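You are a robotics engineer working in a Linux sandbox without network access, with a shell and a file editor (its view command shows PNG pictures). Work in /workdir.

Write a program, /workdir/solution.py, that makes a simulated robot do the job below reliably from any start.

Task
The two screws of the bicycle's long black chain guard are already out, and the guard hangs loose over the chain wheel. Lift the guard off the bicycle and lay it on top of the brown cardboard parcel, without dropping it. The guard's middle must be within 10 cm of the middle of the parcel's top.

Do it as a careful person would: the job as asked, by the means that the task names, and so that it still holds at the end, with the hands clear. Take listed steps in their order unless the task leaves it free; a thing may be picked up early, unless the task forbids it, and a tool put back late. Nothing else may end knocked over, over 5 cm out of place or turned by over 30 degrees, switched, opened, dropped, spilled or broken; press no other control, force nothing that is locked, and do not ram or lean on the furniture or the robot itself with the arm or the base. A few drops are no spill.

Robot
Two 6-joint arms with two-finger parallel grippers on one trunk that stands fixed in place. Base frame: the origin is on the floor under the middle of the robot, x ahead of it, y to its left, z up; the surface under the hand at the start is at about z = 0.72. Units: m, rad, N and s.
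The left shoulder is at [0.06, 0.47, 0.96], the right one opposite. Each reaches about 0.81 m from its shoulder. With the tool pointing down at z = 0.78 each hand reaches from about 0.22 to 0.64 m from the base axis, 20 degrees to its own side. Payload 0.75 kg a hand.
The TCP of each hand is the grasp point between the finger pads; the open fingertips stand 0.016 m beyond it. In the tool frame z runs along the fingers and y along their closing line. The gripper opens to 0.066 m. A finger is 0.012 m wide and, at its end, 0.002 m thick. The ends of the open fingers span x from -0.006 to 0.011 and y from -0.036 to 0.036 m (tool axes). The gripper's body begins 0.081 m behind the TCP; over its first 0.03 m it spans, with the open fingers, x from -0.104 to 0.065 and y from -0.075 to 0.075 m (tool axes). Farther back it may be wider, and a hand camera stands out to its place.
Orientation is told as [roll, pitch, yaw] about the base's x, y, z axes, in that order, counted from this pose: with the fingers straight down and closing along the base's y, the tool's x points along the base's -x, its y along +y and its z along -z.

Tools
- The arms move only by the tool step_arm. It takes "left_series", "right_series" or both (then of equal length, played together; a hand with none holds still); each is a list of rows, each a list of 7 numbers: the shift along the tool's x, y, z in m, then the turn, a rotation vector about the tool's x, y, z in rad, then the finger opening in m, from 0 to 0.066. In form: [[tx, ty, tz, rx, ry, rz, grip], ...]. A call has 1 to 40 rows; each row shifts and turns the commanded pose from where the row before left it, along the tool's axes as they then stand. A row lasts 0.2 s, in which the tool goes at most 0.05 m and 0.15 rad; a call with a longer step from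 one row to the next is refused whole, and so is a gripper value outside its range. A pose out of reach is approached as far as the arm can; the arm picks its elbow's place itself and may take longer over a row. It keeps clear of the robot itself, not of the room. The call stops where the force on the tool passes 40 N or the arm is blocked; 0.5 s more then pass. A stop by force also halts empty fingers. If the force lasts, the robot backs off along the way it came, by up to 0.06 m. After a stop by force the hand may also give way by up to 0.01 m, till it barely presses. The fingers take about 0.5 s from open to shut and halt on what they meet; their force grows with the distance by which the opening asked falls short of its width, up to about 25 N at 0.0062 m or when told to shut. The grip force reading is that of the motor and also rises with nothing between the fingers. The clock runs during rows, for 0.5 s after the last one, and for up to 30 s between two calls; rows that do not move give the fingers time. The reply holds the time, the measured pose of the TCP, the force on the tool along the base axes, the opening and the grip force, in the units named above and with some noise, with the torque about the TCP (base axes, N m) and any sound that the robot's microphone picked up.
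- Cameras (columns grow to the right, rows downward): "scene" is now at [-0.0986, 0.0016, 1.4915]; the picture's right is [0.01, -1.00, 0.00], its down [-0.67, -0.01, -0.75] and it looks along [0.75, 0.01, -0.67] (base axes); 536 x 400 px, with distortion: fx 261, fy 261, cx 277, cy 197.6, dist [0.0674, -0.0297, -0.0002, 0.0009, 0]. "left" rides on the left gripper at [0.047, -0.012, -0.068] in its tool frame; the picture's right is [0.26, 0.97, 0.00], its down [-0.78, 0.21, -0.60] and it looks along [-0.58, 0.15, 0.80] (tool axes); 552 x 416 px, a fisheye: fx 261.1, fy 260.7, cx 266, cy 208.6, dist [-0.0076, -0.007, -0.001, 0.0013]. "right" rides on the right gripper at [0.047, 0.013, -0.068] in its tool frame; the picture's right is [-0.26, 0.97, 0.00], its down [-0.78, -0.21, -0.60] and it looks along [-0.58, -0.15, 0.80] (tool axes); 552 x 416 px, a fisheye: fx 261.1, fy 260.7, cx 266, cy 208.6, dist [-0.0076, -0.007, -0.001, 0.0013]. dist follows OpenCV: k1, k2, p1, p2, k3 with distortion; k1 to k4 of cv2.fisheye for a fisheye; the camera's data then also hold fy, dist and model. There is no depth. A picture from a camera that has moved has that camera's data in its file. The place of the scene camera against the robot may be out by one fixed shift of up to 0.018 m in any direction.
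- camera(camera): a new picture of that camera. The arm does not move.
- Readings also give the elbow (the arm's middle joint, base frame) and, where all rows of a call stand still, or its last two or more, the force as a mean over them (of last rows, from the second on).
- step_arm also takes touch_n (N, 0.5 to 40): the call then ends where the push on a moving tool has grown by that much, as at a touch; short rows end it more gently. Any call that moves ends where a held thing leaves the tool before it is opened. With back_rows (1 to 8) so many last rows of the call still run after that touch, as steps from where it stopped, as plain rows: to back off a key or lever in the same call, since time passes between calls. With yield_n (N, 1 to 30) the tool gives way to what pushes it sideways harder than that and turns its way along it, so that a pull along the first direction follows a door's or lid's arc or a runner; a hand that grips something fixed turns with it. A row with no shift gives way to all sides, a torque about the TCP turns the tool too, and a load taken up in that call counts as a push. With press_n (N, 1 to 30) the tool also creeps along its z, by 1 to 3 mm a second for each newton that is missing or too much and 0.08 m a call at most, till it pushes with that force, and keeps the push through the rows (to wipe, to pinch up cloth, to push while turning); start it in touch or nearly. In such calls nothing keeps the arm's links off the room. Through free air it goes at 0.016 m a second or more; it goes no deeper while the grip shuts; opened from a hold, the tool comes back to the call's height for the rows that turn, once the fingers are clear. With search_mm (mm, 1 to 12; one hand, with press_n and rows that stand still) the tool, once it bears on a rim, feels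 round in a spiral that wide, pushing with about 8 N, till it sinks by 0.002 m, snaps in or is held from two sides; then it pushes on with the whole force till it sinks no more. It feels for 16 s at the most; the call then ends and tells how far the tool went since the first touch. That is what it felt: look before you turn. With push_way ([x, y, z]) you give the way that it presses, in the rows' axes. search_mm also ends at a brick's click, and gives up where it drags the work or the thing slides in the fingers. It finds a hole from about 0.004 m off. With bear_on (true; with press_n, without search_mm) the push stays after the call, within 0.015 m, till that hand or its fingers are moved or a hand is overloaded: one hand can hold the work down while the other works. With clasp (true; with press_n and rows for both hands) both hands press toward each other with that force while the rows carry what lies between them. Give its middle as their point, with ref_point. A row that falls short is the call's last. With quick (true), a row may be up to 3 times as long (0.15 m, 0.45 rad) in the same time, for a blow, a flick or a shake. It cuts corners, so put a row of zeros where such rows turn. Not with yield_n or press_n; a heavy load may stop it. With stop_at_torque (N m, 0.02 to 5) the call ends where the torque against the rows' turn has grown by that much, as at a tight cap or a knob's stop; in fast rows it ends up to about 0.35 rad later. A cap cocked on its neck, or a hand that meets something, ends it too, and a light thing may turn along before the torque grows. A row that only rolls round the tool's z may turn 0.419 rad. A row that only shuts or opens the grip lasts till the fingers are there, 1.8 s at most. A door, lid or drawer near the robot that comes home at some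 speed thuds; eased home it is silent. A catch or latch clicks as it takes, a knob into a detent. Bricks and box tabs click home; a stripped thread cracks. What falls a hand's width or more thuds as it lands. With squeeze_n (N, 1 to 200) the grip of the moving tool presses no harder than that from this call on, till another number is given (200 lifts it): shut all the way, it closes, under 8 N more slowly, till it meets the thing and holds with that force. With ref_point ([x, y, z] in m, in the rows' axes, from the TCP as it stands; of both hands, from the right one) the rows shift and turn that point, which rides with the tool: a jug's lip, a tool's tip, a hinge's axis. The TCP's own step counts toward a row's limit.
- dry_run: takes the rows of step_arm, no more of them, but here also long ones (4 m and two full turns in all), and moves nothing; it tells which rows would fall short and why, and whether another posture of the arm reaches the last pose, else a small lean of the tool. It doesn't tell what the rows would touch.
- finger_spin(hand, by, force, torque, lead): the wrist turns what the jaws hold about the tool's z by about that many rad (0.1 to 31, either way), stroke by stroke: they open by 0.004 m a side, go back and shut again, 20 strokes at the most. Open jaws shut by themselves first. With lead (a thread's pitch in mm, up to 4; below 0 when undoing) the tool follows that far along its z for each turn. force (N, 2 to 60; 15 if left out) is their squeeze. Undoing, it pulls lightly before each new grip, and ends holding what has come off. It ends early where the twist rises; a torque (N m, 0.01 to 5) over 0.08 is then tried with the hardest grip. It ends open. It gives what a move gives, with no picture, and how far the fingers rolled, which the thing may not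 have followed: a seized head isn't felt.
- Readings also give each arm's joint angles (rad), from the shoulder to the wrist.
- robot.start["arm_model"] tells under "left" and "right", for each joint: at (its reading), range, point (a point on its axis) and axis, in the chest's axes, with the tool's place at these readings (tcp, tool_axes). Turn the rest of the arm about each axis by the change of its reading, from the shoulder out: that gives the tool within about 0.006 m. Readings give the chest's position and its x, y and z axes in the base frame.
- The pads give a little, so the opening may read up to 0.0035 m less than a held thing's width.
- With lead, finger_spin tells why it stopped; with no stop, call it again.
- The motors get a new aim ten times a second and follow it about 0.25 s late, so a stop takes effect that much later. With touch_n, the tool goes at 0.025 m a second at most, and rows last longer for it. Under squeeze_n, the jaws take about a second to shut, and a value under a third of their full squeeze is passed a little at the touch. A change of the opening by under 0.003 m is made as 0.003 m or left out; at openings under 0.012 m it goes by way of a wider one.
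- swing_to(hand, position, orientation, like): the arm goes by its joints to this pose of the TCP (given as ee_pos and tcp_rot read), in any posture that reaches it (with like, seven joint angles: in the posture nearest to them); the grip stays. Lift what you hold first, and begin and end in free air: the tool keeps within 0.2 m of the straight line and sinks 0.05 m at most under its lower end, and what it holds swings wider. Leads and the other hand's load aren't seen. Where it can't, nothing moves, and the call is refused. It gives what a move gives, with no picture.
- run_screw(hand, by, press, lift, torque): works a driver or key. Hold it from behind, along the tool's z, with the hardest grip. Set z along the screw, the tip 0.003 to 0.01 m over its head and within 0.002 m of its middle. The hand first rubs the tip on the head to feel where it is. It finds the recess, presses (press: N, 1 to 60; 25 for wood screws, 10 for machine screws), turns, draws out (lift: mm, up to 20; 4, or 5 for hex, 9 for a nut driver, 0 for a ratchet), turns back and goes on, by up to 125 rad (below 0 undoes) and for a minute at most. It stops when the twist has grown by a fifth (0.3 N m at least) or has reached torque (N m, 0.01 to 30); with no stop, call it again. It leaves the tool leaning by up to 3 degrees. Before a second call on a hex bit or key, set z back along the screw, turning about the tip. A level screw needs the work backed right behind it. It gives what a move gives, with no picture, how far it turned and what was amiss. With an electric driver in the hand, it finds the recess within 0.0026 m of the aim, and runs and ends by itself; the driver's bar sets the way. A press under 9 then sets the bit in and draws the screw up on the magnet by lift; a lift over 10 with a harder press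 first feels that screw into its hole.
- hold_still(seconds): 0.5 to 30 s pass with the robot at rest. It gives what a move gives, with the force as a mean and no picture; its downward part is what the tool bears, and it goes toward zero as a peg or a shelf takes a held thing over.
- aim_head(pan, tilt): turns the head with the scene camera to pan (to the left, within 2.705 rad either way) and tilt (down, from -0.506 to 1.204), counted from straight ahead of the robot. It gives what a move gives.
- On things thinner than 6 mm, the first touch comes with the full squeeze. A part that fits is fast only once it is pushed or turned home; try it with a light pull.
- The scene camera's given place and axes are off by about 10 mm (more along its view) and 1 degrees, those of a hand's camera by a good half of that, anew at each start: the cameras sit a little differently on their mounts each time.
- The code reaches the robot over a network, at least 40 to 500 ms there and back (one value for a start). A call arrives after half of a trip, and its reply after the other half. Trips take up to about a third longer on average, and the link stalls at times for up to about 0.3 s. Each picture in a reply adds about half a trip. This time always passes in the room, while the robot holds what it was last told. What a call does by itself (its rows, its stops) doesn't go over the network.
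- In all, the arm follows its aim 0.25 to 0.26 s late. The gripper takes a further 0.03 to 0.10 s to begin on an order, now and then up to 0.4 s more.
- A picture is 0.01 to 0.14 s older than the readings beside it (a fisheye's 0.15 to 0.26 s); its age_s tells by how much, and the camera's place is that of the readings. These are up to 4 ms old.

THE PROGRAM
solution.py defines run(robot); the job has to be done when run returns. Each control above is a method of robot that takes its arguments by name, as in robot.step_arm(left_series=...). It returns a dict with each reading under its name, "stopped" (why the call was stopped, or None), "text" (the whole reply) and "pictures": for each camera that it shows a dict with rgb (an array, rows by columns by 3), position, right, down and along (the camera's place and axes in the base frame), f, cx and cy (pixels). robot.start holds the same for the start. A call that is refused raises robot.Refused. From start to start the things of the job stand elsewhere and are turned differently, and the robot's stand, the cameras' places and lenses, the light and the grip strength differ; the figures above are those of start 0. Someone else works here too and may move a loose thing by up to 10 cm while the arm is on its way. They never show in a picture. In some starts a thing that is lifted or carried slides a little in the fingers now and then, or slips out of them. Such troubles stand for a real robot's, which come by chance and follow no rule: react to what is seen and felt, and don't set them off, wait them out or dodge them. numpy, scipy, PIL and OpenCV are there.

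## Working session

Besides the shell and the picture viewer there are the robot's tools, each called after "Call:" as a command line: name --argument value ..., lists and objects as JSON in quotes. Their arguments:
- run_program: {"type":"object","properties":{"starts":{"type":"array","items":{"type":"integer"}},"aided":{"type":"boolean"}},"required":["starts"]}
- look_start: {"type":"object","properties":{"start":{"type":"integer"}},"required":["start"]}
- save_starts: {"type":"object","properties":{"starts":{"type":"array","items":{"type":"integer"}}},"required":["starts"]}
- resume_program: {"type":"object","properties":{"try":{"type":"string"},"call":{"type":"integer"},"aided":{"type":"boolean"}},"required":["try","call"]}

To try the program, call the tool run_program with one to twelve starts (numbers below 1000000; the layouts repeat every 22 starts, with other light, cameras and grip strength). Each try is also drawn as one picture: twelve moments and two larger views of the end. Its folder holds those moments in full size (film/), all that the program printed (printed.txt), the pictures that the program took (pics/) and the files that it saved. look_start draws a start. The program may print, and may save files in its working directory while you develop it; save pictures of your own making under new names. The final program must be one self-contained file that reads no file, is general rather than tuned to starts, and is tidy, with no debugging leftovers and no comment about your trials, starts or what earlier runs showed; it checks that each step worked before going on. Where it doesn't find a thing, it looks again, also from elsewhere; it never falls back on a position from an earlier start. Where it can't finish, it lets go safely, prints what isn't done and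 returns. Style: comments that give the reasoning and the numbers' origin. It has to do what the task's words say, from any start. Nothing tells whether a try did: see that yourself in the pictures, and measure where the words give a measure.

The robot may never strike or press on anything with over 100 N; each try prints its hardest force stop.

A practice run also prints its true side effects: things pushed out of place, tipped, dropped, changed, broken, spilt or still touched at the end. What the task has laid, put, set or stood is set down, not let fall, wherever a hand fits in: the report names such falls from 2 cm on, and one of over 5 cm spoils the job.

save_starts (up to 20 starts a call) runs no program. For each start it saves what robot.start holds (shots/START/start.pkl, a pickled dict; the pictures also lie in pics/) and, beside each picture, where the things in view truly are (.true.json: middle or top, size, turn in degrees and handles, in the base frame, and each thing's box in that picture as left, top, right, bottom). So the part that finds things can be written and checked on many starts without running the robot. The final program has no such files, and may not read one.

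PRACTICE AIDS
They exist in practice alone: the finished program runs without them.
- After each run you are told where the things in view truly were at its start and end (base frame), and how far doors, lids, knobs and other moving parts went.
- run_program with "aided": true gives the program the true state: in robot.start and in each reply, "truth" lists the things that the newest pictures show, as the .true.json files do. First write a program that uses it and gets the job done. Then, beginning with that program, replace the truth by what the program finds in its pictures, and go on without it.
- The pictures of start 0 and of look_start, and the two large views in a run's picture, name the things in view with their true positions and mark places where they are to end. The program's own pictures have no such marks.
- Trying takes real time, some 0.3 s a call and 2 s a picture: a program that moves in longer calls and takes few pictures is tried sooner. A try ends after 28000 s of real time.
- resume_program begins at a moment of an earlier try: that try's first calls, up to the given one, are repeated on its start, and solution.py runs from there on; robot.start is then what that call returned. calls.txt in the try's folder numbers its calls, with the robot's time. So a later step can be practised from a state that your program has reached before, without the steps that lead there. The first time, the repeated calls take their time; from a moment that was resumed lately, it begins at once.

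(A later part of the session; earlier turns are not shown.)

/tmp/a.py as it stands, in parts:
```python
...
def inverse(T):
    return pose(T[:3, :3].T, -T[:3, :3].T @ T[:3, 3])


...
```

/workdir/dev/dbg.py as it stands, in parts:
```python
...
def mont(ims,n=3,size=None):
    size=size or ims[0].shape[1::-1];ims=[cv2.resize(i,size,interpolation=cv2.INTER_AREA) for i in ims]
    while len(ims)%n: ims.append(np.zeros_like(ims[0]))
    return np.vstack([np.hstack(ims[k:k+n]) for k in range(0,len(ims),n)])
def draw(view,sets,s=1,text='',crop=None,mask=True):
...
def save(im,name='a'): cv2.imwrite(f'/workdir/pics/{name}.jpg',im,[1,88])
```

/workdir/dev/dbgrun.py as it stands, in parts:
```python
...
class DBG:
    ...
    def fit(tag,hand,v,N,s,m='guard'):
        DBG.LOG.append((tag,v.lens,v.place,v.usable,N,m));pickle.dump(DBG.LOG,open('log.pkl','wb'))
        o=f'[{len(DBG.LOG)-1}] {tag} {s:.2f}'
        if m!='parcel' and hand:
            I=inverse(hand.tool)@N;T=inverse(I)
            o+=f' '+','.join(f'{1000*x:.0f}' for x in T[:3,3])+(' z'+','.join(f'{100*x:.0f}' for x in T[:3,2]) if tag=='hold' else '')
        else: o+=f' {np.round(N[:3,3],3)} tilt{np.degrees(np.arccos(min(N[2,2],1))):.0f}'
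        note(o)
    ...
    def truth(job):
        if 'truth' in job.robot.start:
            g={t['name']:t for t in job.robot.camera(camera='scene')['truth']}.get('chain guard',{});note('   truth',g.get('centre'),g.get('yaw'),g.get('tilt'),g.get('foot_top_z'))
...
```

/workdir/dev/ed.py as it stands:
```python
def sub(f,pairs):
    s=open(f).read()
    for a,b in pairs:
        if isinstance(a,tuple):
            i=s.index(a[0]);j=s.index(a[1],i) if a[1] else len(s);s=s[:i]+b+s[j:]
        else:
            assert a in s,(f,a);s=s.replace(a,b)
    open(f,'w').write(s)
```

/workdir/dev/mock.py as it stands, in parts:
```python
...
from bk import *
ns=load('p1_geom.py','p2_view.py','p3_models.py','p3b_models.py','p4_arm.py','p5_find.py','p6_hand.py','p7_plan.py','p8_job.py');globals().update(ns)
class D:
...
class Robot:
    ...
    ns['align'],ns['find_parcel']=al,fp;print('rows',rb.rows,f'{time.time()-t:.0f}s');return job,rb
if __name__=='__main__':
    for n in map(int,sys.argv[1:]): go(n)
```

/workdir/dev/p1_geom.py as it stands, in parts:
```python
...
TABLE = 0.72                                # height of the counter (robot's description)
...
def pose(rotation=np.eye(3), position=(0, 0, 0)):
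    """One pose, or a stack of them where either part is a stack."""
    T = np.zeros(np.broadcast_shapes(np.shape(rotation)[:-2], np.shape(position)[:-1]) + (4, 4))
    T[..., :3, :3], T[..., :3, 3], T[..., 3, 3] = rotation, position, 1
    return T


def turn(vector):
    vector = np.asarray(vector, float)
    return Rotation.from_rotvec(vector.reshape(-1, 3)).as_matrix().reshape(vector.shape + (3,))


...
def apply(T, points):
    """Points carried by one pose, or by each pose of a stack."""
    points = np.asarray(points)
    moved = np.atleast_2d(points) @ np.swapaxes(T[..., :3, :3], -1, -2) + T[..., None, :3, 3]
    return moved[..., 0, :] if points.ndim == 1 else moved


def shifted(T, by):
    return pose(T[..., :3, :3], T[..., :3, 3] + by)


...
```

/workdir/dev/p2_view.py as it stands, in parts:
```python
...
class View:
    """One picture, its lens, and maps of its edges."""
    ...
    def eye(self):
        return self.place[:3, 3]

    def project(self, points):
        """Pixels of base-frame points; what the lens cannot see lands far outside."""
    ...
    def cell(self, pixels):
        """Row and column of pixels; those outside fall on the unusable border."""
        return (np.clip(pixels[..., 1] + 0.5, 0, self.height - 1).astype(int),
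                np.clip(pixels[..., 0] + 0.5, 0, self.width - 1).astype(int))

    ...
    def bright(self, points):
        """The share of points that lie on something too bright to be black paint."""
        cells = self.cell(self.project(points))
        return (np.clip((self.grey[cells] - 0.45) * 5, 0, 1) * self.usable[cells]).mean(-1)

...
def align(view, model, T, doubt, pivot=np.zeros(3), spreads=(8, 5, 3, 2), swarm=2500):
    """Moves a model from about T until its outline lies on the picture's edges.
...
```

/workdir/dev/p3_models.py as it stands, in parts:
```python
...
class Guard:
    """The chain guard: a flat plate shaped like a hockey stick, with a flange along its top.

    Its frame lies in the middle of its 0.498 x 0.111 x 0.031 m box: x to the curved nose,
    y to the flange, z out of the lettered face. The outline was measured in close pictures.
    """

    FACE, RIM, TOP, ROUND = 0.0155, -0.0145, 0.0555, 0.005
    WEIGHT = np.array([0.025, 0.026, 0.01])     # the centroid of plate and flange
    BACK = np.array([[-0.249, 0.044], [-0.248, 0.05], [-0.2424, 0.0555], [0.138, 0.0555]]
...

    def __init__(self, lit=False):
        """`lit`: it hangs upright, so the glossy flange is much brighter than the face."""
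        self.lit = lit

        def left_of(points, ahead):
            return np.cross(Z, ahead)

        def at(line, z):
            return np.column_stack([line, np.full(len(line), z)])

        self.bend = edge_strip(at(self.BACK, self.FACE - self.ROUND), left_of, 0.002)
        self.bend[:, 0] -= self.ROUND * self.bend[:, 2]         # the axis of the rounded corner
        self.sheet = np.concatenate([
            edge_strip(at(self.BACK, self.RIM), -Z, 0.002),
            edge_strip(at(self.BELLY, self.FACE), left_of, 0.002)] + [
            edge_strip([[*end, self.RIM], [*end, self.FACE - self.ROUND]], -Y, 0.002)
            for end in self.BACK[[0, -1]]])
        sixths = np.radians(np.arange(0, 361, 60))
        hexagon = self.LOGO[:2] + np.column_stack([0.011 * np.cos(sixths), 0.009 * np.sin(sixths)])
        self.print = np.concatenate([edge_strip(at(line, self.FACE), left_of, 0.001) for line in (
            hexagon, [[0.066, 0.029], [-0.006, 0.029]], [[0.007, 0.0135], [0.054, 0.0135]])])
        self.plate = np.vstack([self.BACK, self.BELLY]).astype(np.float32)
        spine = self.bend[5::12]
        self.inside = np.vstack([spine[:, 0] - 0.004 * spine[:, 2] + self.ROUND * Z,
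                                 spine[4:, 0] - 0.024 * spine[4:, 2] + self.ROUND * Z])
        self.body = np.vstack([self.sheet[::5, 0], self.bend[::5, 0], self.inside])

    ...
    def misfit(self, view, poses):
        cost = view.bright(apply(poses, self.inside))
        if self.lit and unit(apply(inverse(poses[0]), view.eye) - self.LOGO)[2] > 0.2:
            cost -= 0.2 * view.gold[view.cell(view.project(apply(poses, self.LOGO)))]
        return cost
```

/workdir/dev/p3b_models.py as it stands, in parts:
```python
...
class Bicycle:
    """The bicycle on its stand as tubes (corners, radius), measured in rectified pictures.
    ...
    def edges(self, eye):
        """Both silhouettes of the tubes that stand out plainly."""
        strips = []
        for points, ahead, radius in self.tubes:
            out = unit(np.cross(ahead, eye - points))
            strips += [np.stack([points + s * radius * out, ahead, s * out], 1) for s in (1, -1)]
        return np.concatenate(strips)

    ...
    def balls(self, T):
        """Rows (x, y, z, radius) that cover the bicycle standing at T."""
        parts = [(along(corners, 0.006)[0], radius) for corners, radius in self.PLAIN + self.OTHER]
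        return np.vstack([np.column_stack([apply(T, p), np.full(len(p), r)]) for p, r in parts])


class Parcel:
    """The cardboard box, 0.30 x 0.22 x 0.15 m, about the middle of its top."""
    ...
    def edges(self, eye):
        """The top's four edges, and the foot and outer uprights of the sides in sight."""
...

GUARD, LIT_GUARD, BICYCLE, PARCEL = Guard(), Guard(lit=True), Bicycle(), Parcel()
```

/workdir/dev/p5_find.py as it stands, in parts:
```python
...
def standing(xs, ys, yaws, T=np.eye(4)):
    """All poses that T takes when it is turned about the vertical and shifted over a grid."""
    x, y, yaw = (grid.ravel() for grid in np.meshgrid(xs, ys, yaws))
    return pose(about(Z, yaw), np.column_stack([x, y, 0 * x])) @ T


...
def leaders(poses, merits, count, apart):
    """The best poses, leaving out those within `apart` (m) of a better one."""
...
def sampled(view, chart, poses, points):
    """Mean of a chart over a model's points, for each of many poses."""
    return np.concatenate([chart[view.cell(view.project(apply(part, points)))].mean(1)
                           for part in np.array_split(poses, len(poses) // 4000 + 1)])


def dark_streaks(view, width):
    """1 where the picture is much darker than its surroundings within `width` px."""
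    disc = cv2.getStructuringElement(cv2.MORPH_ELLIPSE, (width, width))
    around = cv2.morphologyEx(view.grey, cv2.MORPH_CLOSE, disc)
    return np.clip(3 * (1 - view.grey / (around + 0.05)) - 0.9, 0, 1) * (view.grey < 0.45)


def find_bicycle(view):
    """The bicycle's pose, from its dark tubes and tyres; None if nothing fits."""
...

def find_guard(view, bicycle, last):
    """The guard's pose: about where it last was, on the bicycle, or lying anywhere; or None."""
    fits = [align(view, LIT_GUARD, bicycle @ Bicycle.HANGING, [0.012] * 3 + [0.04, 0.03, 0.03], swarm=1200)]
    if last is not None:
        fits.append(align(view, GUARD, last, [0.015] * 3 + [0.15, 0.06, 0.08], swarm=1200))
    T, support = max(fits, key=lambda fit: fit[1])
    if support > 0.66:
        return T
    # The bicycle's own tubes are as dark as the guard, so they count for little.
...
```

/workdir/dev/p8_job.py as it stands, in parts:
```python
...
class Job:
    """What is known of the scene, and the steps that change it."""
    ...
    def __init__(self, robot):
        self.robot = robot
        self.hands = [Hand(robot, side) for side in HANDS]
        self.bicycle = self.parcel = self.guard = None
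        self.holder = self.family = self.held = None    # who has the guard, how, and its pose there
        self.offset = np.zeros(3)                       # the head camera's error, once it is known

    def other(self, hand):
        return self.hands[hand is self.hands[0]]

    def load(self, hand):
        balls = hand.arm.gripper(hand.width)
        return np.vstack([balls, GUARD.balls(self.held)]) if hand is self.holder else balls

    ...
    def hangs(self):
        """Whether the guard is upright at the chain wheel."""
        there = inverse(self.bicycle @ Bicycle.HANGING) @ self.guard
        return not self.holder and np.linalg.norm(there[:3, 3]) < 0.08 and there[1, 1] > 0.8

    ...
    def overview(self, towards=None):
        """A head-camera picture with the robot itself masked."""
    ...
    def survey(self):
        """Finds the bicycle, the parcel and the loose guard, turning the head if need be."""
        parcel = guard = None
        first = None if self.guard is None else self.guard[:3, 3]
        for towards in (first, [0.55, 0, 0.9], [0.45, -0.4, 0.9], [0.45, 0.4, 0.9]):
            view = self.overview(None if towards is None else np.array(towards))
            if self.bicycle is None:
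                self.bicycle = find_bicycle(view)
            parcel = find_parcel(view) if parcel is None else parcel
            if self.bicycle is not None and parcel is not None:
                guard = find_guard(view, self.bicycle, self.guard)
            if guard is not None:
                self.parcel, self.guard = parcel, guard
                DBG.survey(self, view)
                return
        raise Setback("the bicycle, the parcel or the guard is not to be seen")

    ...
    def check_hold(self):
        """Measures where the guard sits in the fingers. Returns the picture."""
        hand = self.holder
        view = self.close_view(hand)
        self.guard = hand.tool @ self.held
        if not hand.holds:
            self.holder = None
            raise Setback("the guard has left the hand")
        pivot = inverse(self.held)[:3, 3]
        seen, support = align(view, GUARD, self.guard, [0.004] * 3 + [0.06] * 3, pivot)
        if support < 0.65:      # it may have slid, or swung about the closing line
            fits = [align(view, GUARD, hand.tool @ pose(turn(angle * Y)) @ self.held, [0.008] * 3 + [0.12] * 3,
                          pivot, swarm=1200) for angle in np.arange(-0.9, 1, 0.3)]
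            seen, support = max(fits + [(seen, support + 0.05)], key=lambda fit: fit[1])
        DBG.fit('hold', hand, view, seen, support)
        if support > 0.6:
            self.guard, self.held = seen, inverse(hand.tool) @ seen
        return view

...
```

View /workdir/pics/a.jpg

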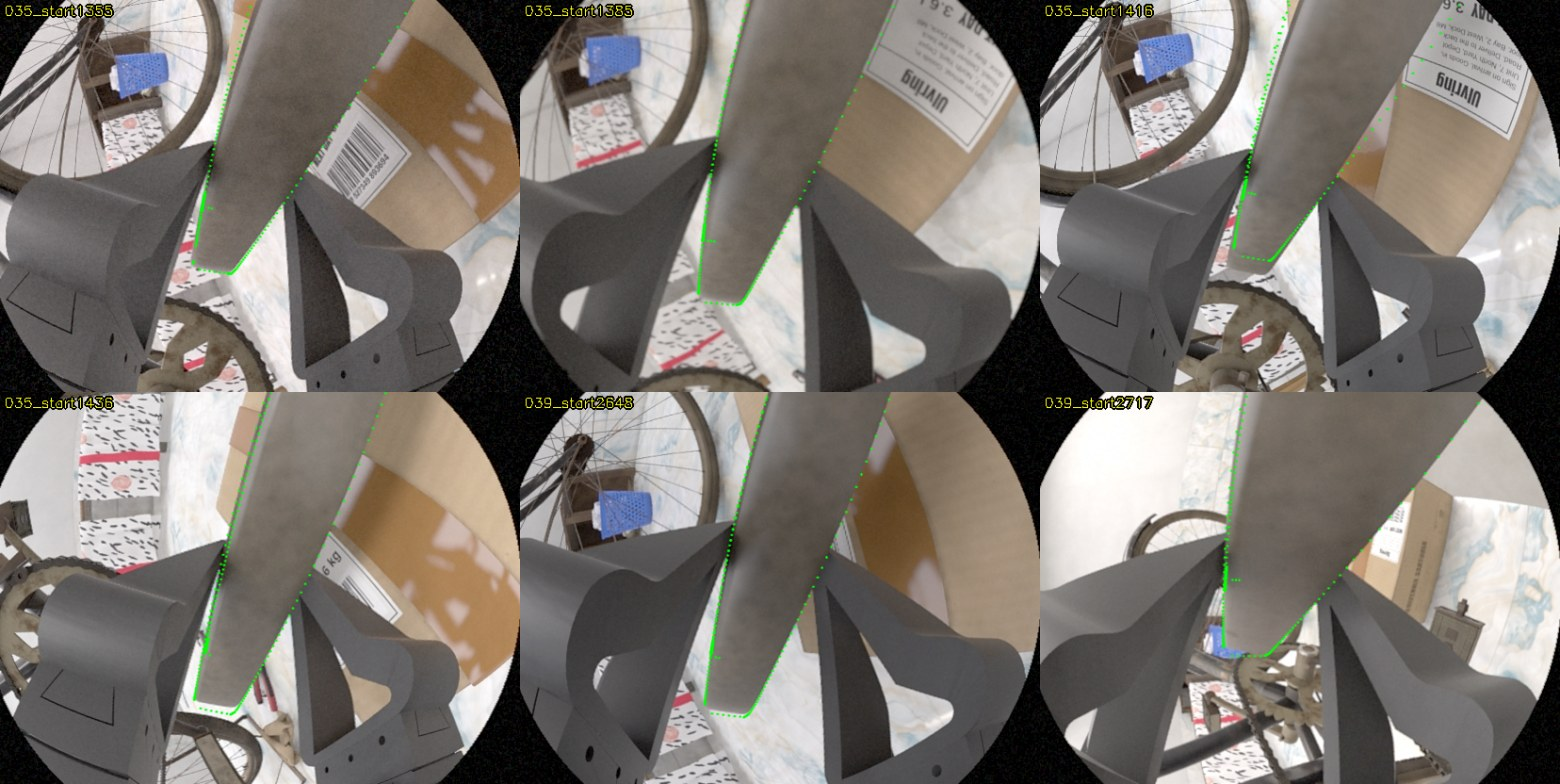

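```bash
cd /workdir/dev; python3 - <<'E'
from ed import sub
sub('p3_models.py',[('''    def __init__(self, lit=False):
        """`lit`: it hangs upright, so the glossy flange is much brighter than the face."""
        self.lit = lit
''','''    def __init__(self, lit=False, dark=True):
        """`lit`: it hangs upright, so the glossy flange is much brighter than the face.

        `dark`: it looks black, which it does not at the glancing view of the hand that holds it.
        """
        self.lit, self.dark = lit, dark
'''),("cost = view.bright(apply(poses, self.inside))","cost = view.bright(apply(poses, self.inside)) * self.dark")])
sub('p3b_models.py',[("GUARD, LIT_GUARD, BICYCLE, PARCEL = Guard(), Guard(lit=True), Bicycle(), Parcel()","GUARD, LIT_GUARD, HELD_GUARD = Guard(), Guard(lit=True), Guard(dark=False)\nBICYCLE, PARCEL = Bicycle(), Parcel()")])
sub('p8_job.py',[(('        pivot = inverse(self.held)[:3, 3]','        DBG.fit(\'hold\''),'''        # It can slide along the pads and swing about the closing line, but hardly otherwise.
        pivot, line = inverse(self.held)[:3, 3], np.abs(self.held[1, :3])
        doubt = np.r_[0.005 - 0.003 * line, 0.035 + 0.05 * line]
        seen, support = align(view, HELD_GUARD, self.guard, doubt, pivot)
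        if support < 0.6:
            fits = [align(view, HELD_GUARD, hand.tool @ pose(turn(angle * Y)) @ self.held, 2 * doubt, pivot, swarm=800)
                    for angle in np.arange(-0.9, 1, 0.3)]
            seen, support = max(fits + [(seen, support + 0.1)], key=lambda fit: fit[1])
'''),
("guard = find_guard(view, self.bicycle, self.guard)","guard = find_guard(view, self.bicycle, self.guard, self.before)"),
("                self.parcel, self.guard = parcel, guard\n","                self.parcel, self.guard = parcel, guard\n                if self.before is None and self.hangs():\n                    self.before = view\n"),
("        self.offset = np.zeros(3) ","        self.before = None                              # a picture with the guard still hanging\n        self.offset = np.zeros(3) ")])
sub('p5_find.py',[(('def find_guard',None),'''def known_dark(view, bicycle, before):
    """1 where the bicycle is, or where an earlier picture already showed something dark."""
    known = np.zeros(view.grey.shape, np.uint8)
    for u, v in view.project(BICYCLE.balls(bicycle)[:, :3]):
        cv2.circle(known, (int(u), int(v)), 5, 1, -1)
    if before is None:
        return known
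    # The head only turns between pictures, so any likely distance maps one onto the other.
    rays = view.rays(np.indices(known.shape)[::-1].reshape(2, -1).T)
    cells = before.cell(before.project(view.eye + 0.85 * rays))
    dark = cv2.dilate(dark_streaks(before, 45), np.ones((5, 5))) > 0.3
    return np.where(before.usable[cells], dark[cells], known.ravel()).reshape(known.shape)


def find_guard(view, bicycle, last, before):
    """The guard's pose: on the bicycle, about where it last was, or lying anywhere; or None."""
    T, support = align(view, LIT_GUARD, bicycle @ Bicycle.HANGING, [0.012] * 3 + [0.04, 0.03, 0.03], swarm=1200)
    if support > 0.62:
        return T
    dark = cv2.GaussianBlur(dark_streaks(view, 45), (0, 0), 1.5)
    known = known_dark(view, bicycle, before)
    inside = np.where(view.usable, np.where(known, 0.4 * dark, dark), 0.3)
    outside = dark * view.usable * (1 - known)
    fringe = np.vstack([GUARD.sheet[::12, 0] + 0.02 * GUARD.sheet[::12, 2] * [1, 1, 0],
                        GUARD.bend[::12, 0] + 0.025 * GUARD.bend[::12, 2]])
    fringe = fringe[[cv2.pointPolygonTest(GUARD.plate, tuple(p[:2]), True) < -0.01 for p in fringe]]

    def merit(poses):
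        """Dark within the outline and none just outside it."""
        return sampled(view, inside, poses, GUARD.inside[::2]) - 0.7 * sampled(view, outside, poses, fringe)

    # Height, and (roll, pitch): face up, face down or on its flange on the counter; leaning on
    # something; or on the parcel, where face up it rests like a roof.
    rests = ((0.02, [(0, 0), (180, 0), (-90, 0)]), (0.09, product((0, 180), (-25, 0, 25))),
             (Parcel.HEIGHT + 0.012, [(20, 0), (180, 0)]))
    spots, starts = standing(np.arange(0.16, 1, 0.02), np.arange(-0.9, 0.9, 0.02), [0]), []
    for height, attitudes in rests:
        places = shifted(spots, (TABLE + height) * Z)
        places = places[np.argsort(-sampled(view, inside, places, 0.01 * np.eye(3)))[:200]]
        turns = np.concatenate([standing([0], [0], np.radians(np.arange(0, 360, 6)),
                                         pose(Rotation.from_euler("xy", attitude, degrees=True).as_matrix()))
                                for attitude in attitudes]) @ pose(position=-Guard.WEIGHT)
        poses = (places[:, None] @ turns).reshape(-1, 4, 4)
        starts += leaders(poses, merit(poses), 4, 0.04)
    fits = [align(view, GUARD, T, [0.012] * 3 + [0.2, 0.1, 0.06], swarm=1000)
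            for T in starts + ([] if last is None else [last])]
    scores = merit(np.array([T for T, _ in fits])) + [support for _, support in fits]
    DBG.scores = scores, fits
    return fits[scores.argmax()][0] if scores.max() > 0.95 else None
''')])
E
cat > g1.py <<'E'
from mock import *
import glob,multiprocessing as mp
np.set_printoptions(precision=2,suppress=True,linewidth=200)
CASES={'035_start133':(.327,-.327,.885),'035_start135':(.505,-.074,.866),'035_start138':(.454,-.11,.866),'039_start264':(.449,-.062,.866),'039_start276':(.422,-.189,.885),'039_start278':(.367,-.126,.885),'039_start283':(.457,-.228,.885),8:0,30:0,206:0,228:0,250:0}
def mk(l):
    v=View(l[1]);v.place=l[2];v.usable=l[3];return v
def one(k):
    if isinstance(k,int): v=Job(Robot(k)).overview();b=None;B=find_bicycle(v);t=truth(k)['chain guard']['centre']
    else:
        L=[l for l in pickle.load(open(f'../runs/{k}/log.pkl','rb')) if l[0]=='survey'];b=mk(L[0]);v=mk(L[1]);B=find_bicycle(b);t=CASES[k]
    t0=time.time();G=ns['find_guard'](v,B,None,b);sc,fits=D.scores;i=np.argsort(-sc)
    o=f'{k} {time.time()-t0:.0f}s '+' '.join(f'{sc[j]:.2f}/{fits[j][1]:.2f}{(1000*(fits[j][0][:3,3]-t)).astype(int)}z{fits[j][0][2,2]:.1f}' for j in i[:3])
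    far=[sc[j] for j in i if np.linalg.norm(fits[j][0][:2,3]-t[:2])>.2];o+=f' far{max(far+[0]):.2f}';G=fits[i[0]][0]
    return o,draw(v,[(apply(G,GUARD.edges(apply(inverse(G),v.eye))[::3,0]),(0,255,0))],mask=False,text=str(k))
if __name__=='__main__':
    with mp.Pool(2) as p: R=p.map(one,list(CASES))
    print('\n'.join(r[0] for r in R));save(mont([r[1] for r in R],4,(400,300)))
E
OMP_NUM_THREADS=1 python3 g1.py
```

```text
035_start133 4s 1.34/0.67[ 209 -106 -146]z1.0 1.13/0.57[ 578 -321 -163]z0.9 1.10/0.51[ 650 -218   -2]z-0.9 far1.34
035_start135 4s 1.67/0.91[ 5 -5 -1]z0.9 1.51/0.74[ 194  -19 -138]z1.0 1.49/0.74[ 159  -23 -136]z1.0 far0.97
035_start138 4s 1.61/0.97[0 0 1]z0.9 1.56/0.92[1 7 8]z0.9 1.46/0.72[ 147    3 -125]z1.0 far1.00
039_start264 3s 1.57/0.81[-5 -8 -1]z0.9 1.54/0.71[ 82 -13 -60]z1.0 1.48/0.70[ 141  -28 -135]z1.0 far1.06
039_start276 4s 1.47/0.88[ 18  -9 -16]z-1.0 1.36/0.66[ 196  -21 -146]z1.0 1.26/0.60[ 234  -39 -152]z1.0 far1.26
039_start278 4s 1.30/0.76[ 247  -65 -137]z-0.9 1.15/0.62[ 213  -97 -146]z-1.0 1.15/0.67[ 198  -66 -139]z1.0 far1.30
039_start283 3s 1.51/0.99[11 14  2]z-1.0 1.46/0.97[13 11  1]z-1.0 1.38/0.85[ 249 -134 -136]z-0.9 far1.38
8 3s 1.40/0.73[ 16 -15 -15]z-1.0 1.36/0.71[  71 -100 -133]z0.2 1.31/0.68[  84  -90 -137]z0.2 far0.00
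30 3s 1.42/0.74[  3 -11 -11]z-1.0 1.38/0.68[ 50 -80 -86]z-1.0 1.33/0.70[  69 -102 -137]z0.2 far1.08
206 3s 1.50/0.78[ 39 -13 -12]z-1.0 1.43/0.65[ 84 -72 -79]z-1.0 1.34/0.64[ 107 -102 -137]z0.1 far0.66
228 3s 1.48/0.78[  6  11 -10]z-1.0 1.46/0.74[ 57 -39 -81]z-1.0 1.45/0.78[ 12   5 -18]z-1.0 far0.00
250 4s 1.48/0.76[ 19 -34 -12]z-1.0 1.31/0.66[  86 -126 -139]z0.2 1.31/0.57[ 121 -158 -153]z-1.0 far1.31
```

```bash
cd /workdir/dev; ls -la; wc -l p*.py; cat mk.sh; ls ../runs | tail -20
```

```text
total 22172
drwxr-xr-x 2 agent agent     4096 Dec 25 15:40 .
drwxr-xr-x 8 agent agent     4096 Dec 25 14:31 ..
-rw-r--r-- 1 agent agent      278 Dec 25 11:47 G0.pkl
-rw-r--r-- 1 agent agent  7554302 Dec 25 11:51 ba2.pkl
-rw-r--r-- 1 agent agent     3007 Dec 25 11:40 base.py
-rw-r--r-- 1 agent agent     1580 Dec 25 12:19 bk.py
-rw-r--r-- 1 agent agent     1043 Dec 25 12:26 cl.py
-rw-r--r-- 1 agent agent     1714 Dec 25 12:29 cl2.py
-rw-r--r-- 1 agent agent     1259 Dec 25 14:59 data.py
-rw-r--r-- 1 agent agent     1191 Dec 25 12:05 dbg.py
-rw-r--r-- 1 agent agent     2228 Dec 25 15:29 dbgrun.py
-rw-r--r-- 1 agent agent      886 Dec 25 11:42 e1.py
-rw-r--r-- 1 agent agent      853 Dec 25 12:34 e10.py
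-rw-r--r-- 1 agent agent     1043 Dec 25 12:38 e11.py
-rw-r--r-- 1 agent agent     1314 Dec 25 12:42 e12.py
-rw-r--r-- 1 agent agent      816 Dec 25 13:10 e13.py
-rw-r--r-- 1 agent agent      157 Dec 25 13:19 e14.py
-rw-r--r-- 1 agent agent      650 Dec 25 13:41 e15.py
-rw-r--r-- 1 agent agent      711 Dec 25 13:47 e16.py
-rw-r--r-- 1 agent agent      635 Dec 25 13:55 e17.py
-rw-r--r-- 1 agent agent     1015 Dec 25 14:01 e18.py
-rw-r--r-- 1 agent agent      838 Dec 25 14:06 e19.py
-rw-r--r-- 1 agent agent      666 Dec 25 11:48 e2.py
-rw-r--r-- 1 agent agent      880 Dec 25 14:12 e20.py
-rw-r--r-- 1 agent agent     1057 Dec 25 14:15 e21.py
-rw-r--r-- 1 agent agent      778 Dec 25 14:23 e22.py
-rw-r--r-- 1 agent agent      882 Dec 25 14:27 e23.py
-rw-r--r-- 1 agent agent      640 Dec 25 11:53 e3.py
-rw-r--r-- 1 agent agent     1067 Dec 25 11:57 e4.py
-rw-r--r-- 1 agent agent      276 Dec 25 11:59 e5.py
-rw-r--r-- 1 agent agent      483 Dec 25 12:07 e6.py
-rw-r--r-- 1 agent agent      602 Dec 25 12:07 e7.py
-rw-r--r-- 1 agent agent     2359 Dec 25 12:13 e8.py
-rw-r--r-- 1 agent agent      961 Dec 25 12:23 e9.py
-rw-r--r-- 1 agent agent      263 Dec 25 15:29 ed.py
-rw-r--r-- 1 agent agent      381 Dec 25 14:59 f1.py
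-rw-r--r-- 1 agent agent     1105 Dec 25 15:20 f2.py
-rw-r--r-- 1 agent agent     1005 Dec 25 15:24 f3.py
-rw-r--r-- 1 agent agent     1088 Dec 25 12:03 fing.py
-rw-r--r-- 1 agent agent     2339 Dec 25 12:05 fing2.py
-rw-r--r-- 1 agent agent     1343 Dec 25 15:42 g1.py
-rw-r--r-- 1 agent agent     2939 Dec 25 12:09 g2.py
-rw-r--r-- 1 agent agent 14710149 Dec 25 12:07 gfit.pkl
-rw-r--r-- 1 agent agent      804 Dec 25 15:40 h1.py
-rw-r--r-- 1 agent agent     2671 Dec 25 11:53 hdr.py
-rw-r--r-- 1 agent agent      318 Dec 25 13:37 lp.py
-rw-r--r-- 1 agent agent      517 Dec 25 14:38 m2.py
-rw-r--r-- 1 agent agent      482 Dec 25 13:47 m3.py
-rw-r--r-- 1 agent agent      168 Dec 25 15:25 m4.py
-rw-r--r-- 1 agent agent      271 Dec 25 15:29 mall.sh
-rw-r--r-- 1 agent agent      145 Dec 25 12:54 mk.sh
-rw-r--r-- 1 agent agent     2563 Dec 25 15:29 mock.py
-rw-r--r-- 1 agent agent      593 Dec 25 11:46 mont.py
-rw-r--r-- 1 agent agent      942 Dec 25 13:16 mv.py
-rw-r--r-- 1 agent agent     1128 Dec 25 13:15 mv2.py
-rw-r--r-- 1 agent agent      183 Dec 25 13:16 mv3.py
-rw-r--r-- 1 agent agent      230 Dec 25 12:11 ov.py
-rw-r--r-- 1 agent agent     2624 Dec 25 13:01 p1_geom.py
-rw-r--r-- 1 agent agent    11916 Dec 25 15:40 p2_view.py
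-rw-r--r-- 1 agent agent     6678 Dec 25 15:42 p3_models.py
-rw-r--r-- 1 agent agent     5766 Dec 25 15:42 p3b_models.py
-rw-r--r-- 1 agent agent     8796 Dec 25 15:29 p4_arm.py
-rw-r--r-- 1 agent agent     7023 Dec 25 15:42 p5_find.py
-rw-r--r-- 1 agent agent     6328 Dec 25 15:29 p6_hand.py
-rw-r--r-- 1 agent agent     8666 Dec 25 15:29 p7_plan.py
-rw-r--r-- 1 agent agent    15774 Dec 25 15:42 p8_job.py
-rw-r--r-- 1 agent agent      984 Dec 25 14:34 r1.py
-rw-r--r-- 1 agent agent      578 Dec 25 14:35 r2.py
-rw-r--r-- 1 agent agent      627 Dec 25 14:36 r3.py
-rw-r--r-- 1 agent agent      556 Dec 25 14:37 r4.py
-rw-r--r-- 1 agent agent      962 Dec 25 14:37 r5.py
-rw-r--r-- 1 agent agent      613 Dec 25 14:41 r6.py
-rw-r--r-- 1 agent agent      920 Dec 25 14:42 r7.py
-rw-r--r-- 1 agent agent      591 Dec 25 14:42 r8.py
-rw-r--r-- 1 agent agent      594 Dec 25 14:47 r9.py
-rw-r--r-- 1 agent agent     1847 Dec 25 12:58 s5.py
-rw-r--r-- 1 agent agent     3557 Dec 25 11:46 sfm.py
-rw-r--r-- 1 agent agent      534 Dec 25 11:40 t1.py
-rw-r--r-- 1 agent agent     1242 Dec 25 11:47 t2.py
-rw-r--r-- 1 agent agent      854 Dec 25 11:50 t3.py
-rw-r--r-- 1 agent agent     1388 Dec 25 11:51 t4.py
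-rw-r--r-- 1 agent agent     1680 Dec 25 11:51 t5.py
-rw-r--r-- 1 agent agent     1287 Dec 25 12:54 tf.py
-rw-r--r-- 1 agent agent      687 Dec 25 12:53 tg.py
-rw-r--r-- 1 agent agent      416 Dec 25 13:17 tg2.py
-rw-r--r-- 1 agent agent     1021 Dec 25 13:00 tp.py
-rw-r--r-- 1 agent agent      645 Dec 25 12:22 vb.py
-rw-r--r-- 1 agent agent      338 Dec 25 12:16 vf.py
-rw-r--r-- 1 agent agent      485 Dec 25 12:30 vl.py
-rw-r--r-- 1 agent agent      581 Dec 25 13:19 vm.py
-rw-r--r-- 1 agent agent      516 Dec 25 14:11 vz.py
-rw-r--r-- 1 agent agent     1594 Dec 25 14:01 vz2.py
-rw-r--r-- 1 agent agent     2269 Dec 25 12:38 xh.py
-rw-r--r-- 1 agent agent     2288 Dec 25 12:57 xh_.py
-rw-r--r-- 1 agent agent      838 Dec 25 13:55 xp.py
   82 p1_geom.py
  225 p2_view.py
  124 p3_models.py
  104 p3b_models.py
  166 p4_arm.py
  132 p5_find.py
  123 p6_hand.py
  161 p7_plan.py
  330 p8_job.py
 1447 total
cd /workdir/dev; cat p1_geom.py p2_view.py p3_models.py p3b_models.py p4_arm.py p5_find.py p6_hand.py p7_plan.py p8_job.py "$@" > ../solution.py
034_start31
034_start53
034_start75
034_start9
035_start132
035_start133
035_start135
035_start136
035_start138
035_start141
035_start142
035_start143
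039_start264
039_start268
039_start271
039_start273
039_start276
039_start278
039_start281
039_start283
```

```bash
cd /workdir/dev; cat p8_job.py
```

```text
# ---------------------------------------------------------------- the job

class Job:
    """What is known of the scene, and the steps that change it."""

    HEAD = np.array([-0.1, 0, 1.49])
    # How far a pose may be out (m, rad): as the head sees it, and as a hand camera last did.
    ROUGH, FINE = [0.018] * 3 + [0.05] * 3, [0.003] * 3 + [0.01] * 3

    # Room to leave on the way (m): the first covers the cameras' and the arm's 15 mm each.
    MARGINS = 0.033, 0.022, 0.012

    def __init__(self, robot):
        self.robot = robot
        self.hands = [Hand(robot, side) for side in HANDS]
        self.bicycle = self.parcel = self.guard = None
        self.holder = self.family = self.held = None    # who has the guard, how, and its pose there
        self.before = None                              # a picture with the guard still hanging
        self.offset = np.zeros(3)                       # the head camera's error, once it is known

    def other(self, hand):
        return self.hands[hand is self.hands[0]]

    def load(self, hand):
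        balls = hand.arm.gripper(hand.width)
        return np.vstack([balls, GUARD.balls(self.held)]) if hand is self.holder else balls

    def bulk(self, hand):
        return np.column_stack(hand.arm.balls(hand.q, self.load(hand)))

    def room(self, hand=None, parcel=True):
        """The obstacles for a hand; with no hand, only those that stay where they are."""
        balls = [BICYCLE.balls(self.bicycle)]
        if hand:
            balls += [self.bulk(self.other(hand))] + ([] if self.holder else [GUARD.balls(self.guard)])
        return Room(np.vstack(balls), [PARCEL.box(self.parcel)] if parcel else [])

    def hangs(self):
        """Whether the guard is upright at the chain wheel."""
        there = inverse(self.bicycle @ Bicycle.HANGING) @ self.guard
        return not self.holder and np.linalg.norm(there[:3, 3]) < 0.08 and there[1, 1] > 0.8

    def laid(self):
        """Whether the guard lies on the parcel; 8 of the 10 cm allowed leave room for error."""
        there = inverse(self.parcel) @ self.guard
        return np.linalg.norm(there[:2, 3]) < 0.08 and abs(there[2, 3]) < 0.05 and abs(there[2, 2]) > 0.8

    # ---- looking

    def overview(self, towards=None):
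        """A head-camera picture with the robot itself masked."""
        if towards is not None:
            x, y, z = towards - self.HEAD
            self.robot.aim_head(pan=float(np.arctan2(y, x)), tilt=float(min(np.arctan2(-z, np.hypot(x, y)), 1.1)))
        view = View(self.robot.camera(camera="scene")["pictures"]["scene"])
        view.place = shifted(view.place, self.offset)
        for hand in self.hands:
            view.hide_balls(self.bulk(hand) + [0, 0, 0, 0.015])
        view.hide(np.array([[x, y, 0.9] for x in (0.02, 0.17) for y in np.linspace(-0.58, 0.58, 9)]), 3)
        return view

    def close_view(self, hand):
        view = hand.look()
        other = self.other(hand)
        view.hide_balls(np.column_stack(other.arm.balls(other.q, other.arm.gripper(other.width))) + [0, 0, 0, 0.004])
        return view

    def survey(self):
        """Finds the bicycle, the parcel and the loose guard, turning the head if need be."""
        parcel = guard = None
        first = None if self.guard is None else self.guard[:3, 3]
        for towards in (first, [0.55, 0, 0.9], [0.45, -0.4, 0.9], [0.45, 0.4, 0.9]):
            view = self.overview(None if towards is None else np.array(towards))
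            if self.bicycle is None:
                self.bicycle = find_bicycle(view)
            parcel = find_parcel(view) if parcel is None else parcel
            if self.bicycle is not None and parcel is not None:
                guard = find_guard(view, self.bicycle, self.guard, self.before)
            if guard is not None:
                self.parcel, self.guard = parcel, guard
                if self.before is None and self.hangs():
                    self.before = view
                DBG.survey(self, view)
                return
        raise Setback("the bicycle, the parcel or the guard is not to be seen")

    def sight(self, hand, doubt, pivot):
        """Corrects the guard's pose by a hand-camera picture. Returns how far it was out."""
        view, hangs = self.close_view(hand), self.hangs()
        seen, support = align(view, LIT_GUARD if hangs else GUARD, self.guard, doubt, pivot)
        DBG.fit('see', hand, view, seen, support, 'lit' if hangs else 'guard')
        if support < 0.6:
            return np.inf
        error, self.guard = apply(seen, pivot) - apply(self.guard, pivot), seen
        if hangs:       # the hand's measure is good to millimetres, the head's to centimetres
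            self.offset = self.offset + error
            self.bicycle = shifted(self.bicycle, apply(seen, pivot) - apply(self.bicycle @ Bicycle.HANGING, pivot))
        return np.linalg.norm(error)

    def check_hold(self):
        """Measures where the guard sits in the fingers. Returns the picture."""
        hand = self.holder
        view = self.close_view(hand)
        self.guard = hand.tool @ self.held
        if not hand.holds:
            self.holder = None
            raise Setback("the guard has left the hand")
        # It can slide along the pads and swing about the closing line, but hardly otherwise.
        pivot, line = inverse(self.held)[:3, 3], np.abs(self.held[1, :3])
        doubt = np.r_[0.005 - 0.003 * line, 0.035 + 0.05 * line]
        seen, support = align(view, HELD_GUARD, self.guard, doubt, pivot)
        if support < 0.6:
            fits = [align(view, HELD_GUARD, hand.tool @ pose(turn(angle * Y)) @ self.held, 2 * doubt, pivot, swarm=800)
                    for angle in np.arange(-0.9, 1, 0.3)]
            seen, support = max(fits + [(seen, support + 0.1)], key=lambda fit: fit[1])
        DBG.fit('hold', hand, view, seen, support)
        if support > 0.6:
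            self.guard, self.held = seen, inverse(hand.tool) @ seen
        return view

    # ---- moving

    def expect(self, stopped):
        if stopped:
            raise Setback("the arm stopped: " + stopped)

    def route(self, hand, joints, margin):
        if np.isnan(joints).any():
            return None
        return find_way(hand.arm, self.room(hand), self.load(hand), hand.q, joints, margin)

    def travel(self, hand, joints):
        """Takes a hand round the obstacles to these joint angles; slowly where it is narrow."""
        for pace in (Hand.STEADY if hand is self.holder else Hand.FAST, 2 * Hand.SLOW, 2 * Hand.SLOW):
            for margin in self.MARGINS:
                way = self.route(hand, joints, margin)
                if way:
                    break
                pace = 2 * Hand.SLOW
            else:
                raise Setback("there is no free way for the arm")
            stopped = hand.follow(way[1:], pace)
            if not hand.dragged(stopped):
                break
        self.expect(stopped)

    def withdraw(self, hand):
        """Opens an empty hand, draws it back along its fingers and takes it to its first place."""
        if np.abs(hand.q - hand.home).max() > 0.1:
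            if hand.opening == 0:
                hand.grip(self.family.opening)
            if self.room(hand).clearance(hand.arm, hand.q, self.load(hand)) < 0.02:
                hand.slide(backed(hand.tool, 0.07), 2 * Hand.SLOW)
            self.travel(hand, hand.home)

    def grasp(self, hand, family, number, doubt):
        """Closes in on the guard under the hand camera's eye and takes hold of it."""
        tool, (first, *later) = family.tools[number], family.looks
        hand.grip(family.opening)
        self.travel(hand, hand.arm.solve(self.guard @ tool @ first))
        for _ in range(4):
            out = self.sight(hand, doubt, tool[:3, 3])
            if out < 0.012:
                break
            self.expect(hand.settle(backed(self.guard @ tool @ first, 0.02 * np.isinf(out))))
        else:
            raise Setback("the guard is not where the hand expected it")
        for look in later:
            self.expect(hand.settle(self.guard @ tool @ look))
            if self.sight(hand, self.FINE, tool[:3, 3]) > 0.012:
                raise Setback("the guard is not where the hand expected it")
        self.expect(hand.settle(self.guard @ tool))
        self.family = family
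        hand.grip(0, 15 if self.hangs() else 200)
        if not family.widths[0] < hand.width < family.widths[1]:
            raise Setback("the fingers missed the guard")
        self.holder, self.held = hand, family.held[number]

    def place(self, hand, family, held, width, start, haste=1):
        """The best way to lay the guard down from the posture `start`: (cost, tool pose)."""
        joints, costs = rate_places(hand.arm, self.room(parcel=False), self.parcel, family, held, width)
        costs = costs + haste * effort(start, joints)
        if not np.isfinite(costs).any():
            return np.inf, None
        return costs.min(), hand.arm.links(joints[costs.argmin()])[0]

    def parcel_moved(self):
        """Looks at the parcel again. Returns whether it is not where it was."""
        view = self.overview(self.parcel[:3, 3])
        seen = find_parcel(view)
        DBG.fit('parcel', None, view, seen if seen is not None else self.parcel, seen is not None, 'parcel')
        if seen is None:
            return False
        moved, self.parcel = np.linalg.norm(seen[:2, 3] - self.parcel[:2, 3]) > 0.025, seen
        return moved

    # ---- the steps

    def pick(self):
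        """Takes the guard with the hand that does it best, the way to the parcel counted in."""
        options, hangs = [], self.hangs()
        for hand, family in product(self.hands, [EDGE] if hangs else [FLANGE]):
            tools = self.guard @ family.tools
            out = [shifted(tools, by) for by in unhooking(self.guard, self.bicycle)] if hangs else ()
            joints = hand.arm.solve(tools)
            costs = (family.costs + rate_way_in(hand.arm, self.room(hand), tools, family, -0.008, 0.02, out)
                     + 0.5 * effort(hand.q, joints))
            number = costs.argmin()
            if np.isfinite(costs[number]):
                later, _ = self.place(hand, family, family.held[number], 0.03, joints[number])
                options.append((costs[number] + 0.5 * min(later, 6), hand, family, number))
        if not options:
            raise Setback("no hand can get at the guard")
        _, hand, family, number = min(options, key=lambda option: option[0])
        DBG.say('pick', hand.side, number, np.round([o[0] for o in options], 1))
        self.grasp(hand, family, number, self.ROUGH)
        if hangs:
            self.unhook(hand)
        else:
            self.expect(hand.slide(shifted(hand.tool, 0.05 * Z), Hand.SLOW))

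    def unhook(self, hand):
        """Lifts the guard off the bicycle, the tool keeping its attitude."""
        grasped = hand.tool
        *rising, ahead, top, away = shifted(grasped, unhooking(self.guard, self.bicycle))
        for goal in rising:     # the light grip lets the guard pivot while its nose is held down
            stopped = hand.slide(goal, Hand.SLOW)
            DBG.step(self, hand, goal, stopped)
        hand.grip(0)
        stopped = hand.slide(ahead, Hand.SLOW)
        DBG.step(self, hand, ahead, stopped)
        for more in np.outer([0, 0.008, 0.016], self.bicycle[:3, 0]):
            stopped = hand.slide(shifted(top, more), Hand.SLOW)
            DBG.step(self, hand, shifted(top, more), stopped)
            # Held by the bicycle it sits askew in the fingers; once free, they shut to its 30 mm.
            if hand.width < 0.033:
                stopped = hand.slide(shifted(away, more), Hand.SLOW)
                DBG.step(self, hand, shifted(away, more), stopped)
                if not stopped:
                    return
                break
        hand.slide(rising[1], Hand.SLOW)
        hand.slide(grasped, Hand.SLOW)
        self.holder = None
        raise Setback("the guard did not come free")

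    def hand_over(self):
        """Passes the guard in mid-air to the other hand, which takes it by the belly."""
        giver, taker, family = self.holder, self.other(self.holder), self.family
        cost, joints, number = best_meeting(giver, taker, self.room(), self.held)
        if np.isinf(cost):
            raise Setback("the hands cannot meet")
        DBG.say('meet', round(cost, 1), number, np.round(giver.arm.links(joints)[0] @ self.held, 2)[:3].T.tolist())
        self.travel(giver, joints)
        self.check_hold()
        self.grasp(taker, BELLY, number, [0.012] * 3 + [0.08] * 3)
        giver.grip(family.opening)
        self.expect(giver.slide(backed(giver.tool, 0.07), 2 * Hand.SLOW))
        self.check_hold()
        self.withdraw(giver)

    def carry(self):
        """Brings the guard over the parcel; the other hand takes over if it does that far better."""
        hand, other = self.holder, self.other(self.holder)
        cost, goal = self.place(hand, self.family, self.held, hand.width, hand.q)
        if self.family is not BELLY:
            theirs, _ = self.place(other, BELLY, BELLY.held[len(BELLY.held) // 2], 0.003, other.q)
            DBG.say('costs', round(cost, 1), round(theirs, 1))
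            if cost > theirs + 1.8:
                self.hand_over()
                return self.carry()
        if goal is None:
            raise Setback("the parcel is out of reach")
        DBG.place(self, goal, cost)
        self.travel(hand, hand.arm.solve(shifted(goal, HOVER * Z)))

    def lay(self):
        """Carries the guard over the parcel, sets it down and slips the fingers out."""
        self.check_hold()
        self.parcel_moved()
        for _ in range(3):
            self.carry()
            if not self.parcel_moved():
                break
        hand, view = self.holder, self.check_hold()
        # Where guard and fingers leave an edge in sight, the hand camera places it more exactly.
        view.hide_balls(GUARD.balls(self.guard) + [0, 0, 0, 0.008])
        seen, support = align(view, PARCEL, self.parcel, [0.012, 0.012, 0.006, 0.04, 0.04, 0.05],
                              apply(inverse(self.parcel), hand.tool[:3, 3]))
        DBG.fit('parcel', hand, view, seen, support, 'parcel')
        self.parcel = seen if support > 0.6 else self.parcel
        cost, goal = self.place(hand, self.family, self.held, hand.width, hand.q, haste=4)
        if goal is None:
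            raise Setback("the parcel is out of reach")
        DBG.place(self, goal, cost)
        self.travel(hand, hand.arm.solve(shifted(goal, 0.04 * Z)))
        self.expect(hand.settle(shifted(goal, 0.025 * Z)))
        stopped = hand.slide(shifted(goal, -0.004 * Z), Hand.SLOW)
        DBG.step(self, hand, goal, stopped)
        self.guard, self.holder, hand.opening = hand.tool @ self.held, None, self.family.opening
        for goal in leaving(hand.tool, self.family, hand.width):
            hand.slide(goal, Hand.SLOW)
        hand.slide(shifted(hand.tool, 0.08 * Z), Hand.STEADY)

    def advance(self):
        """One round from whatever state things are in. Returns whether the job is done."""
        for hand in self.hands:
            if hand is not self.holder:
                self.withdraw(hand)
        if not self.holder:
            self.survey()
            if self.laid():
                return True
            self.pick()
        self.lay()
        return False


def run(robot):
    job = Job(robot)
    for _ in range(DBG.ROUNDS):
        try:
            if job.advance():
                print("The guard lies on the parcel.")
                return
        except Setback as why:
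            print("Setback:", why)
            DBG.say("SETBACK", why)
```

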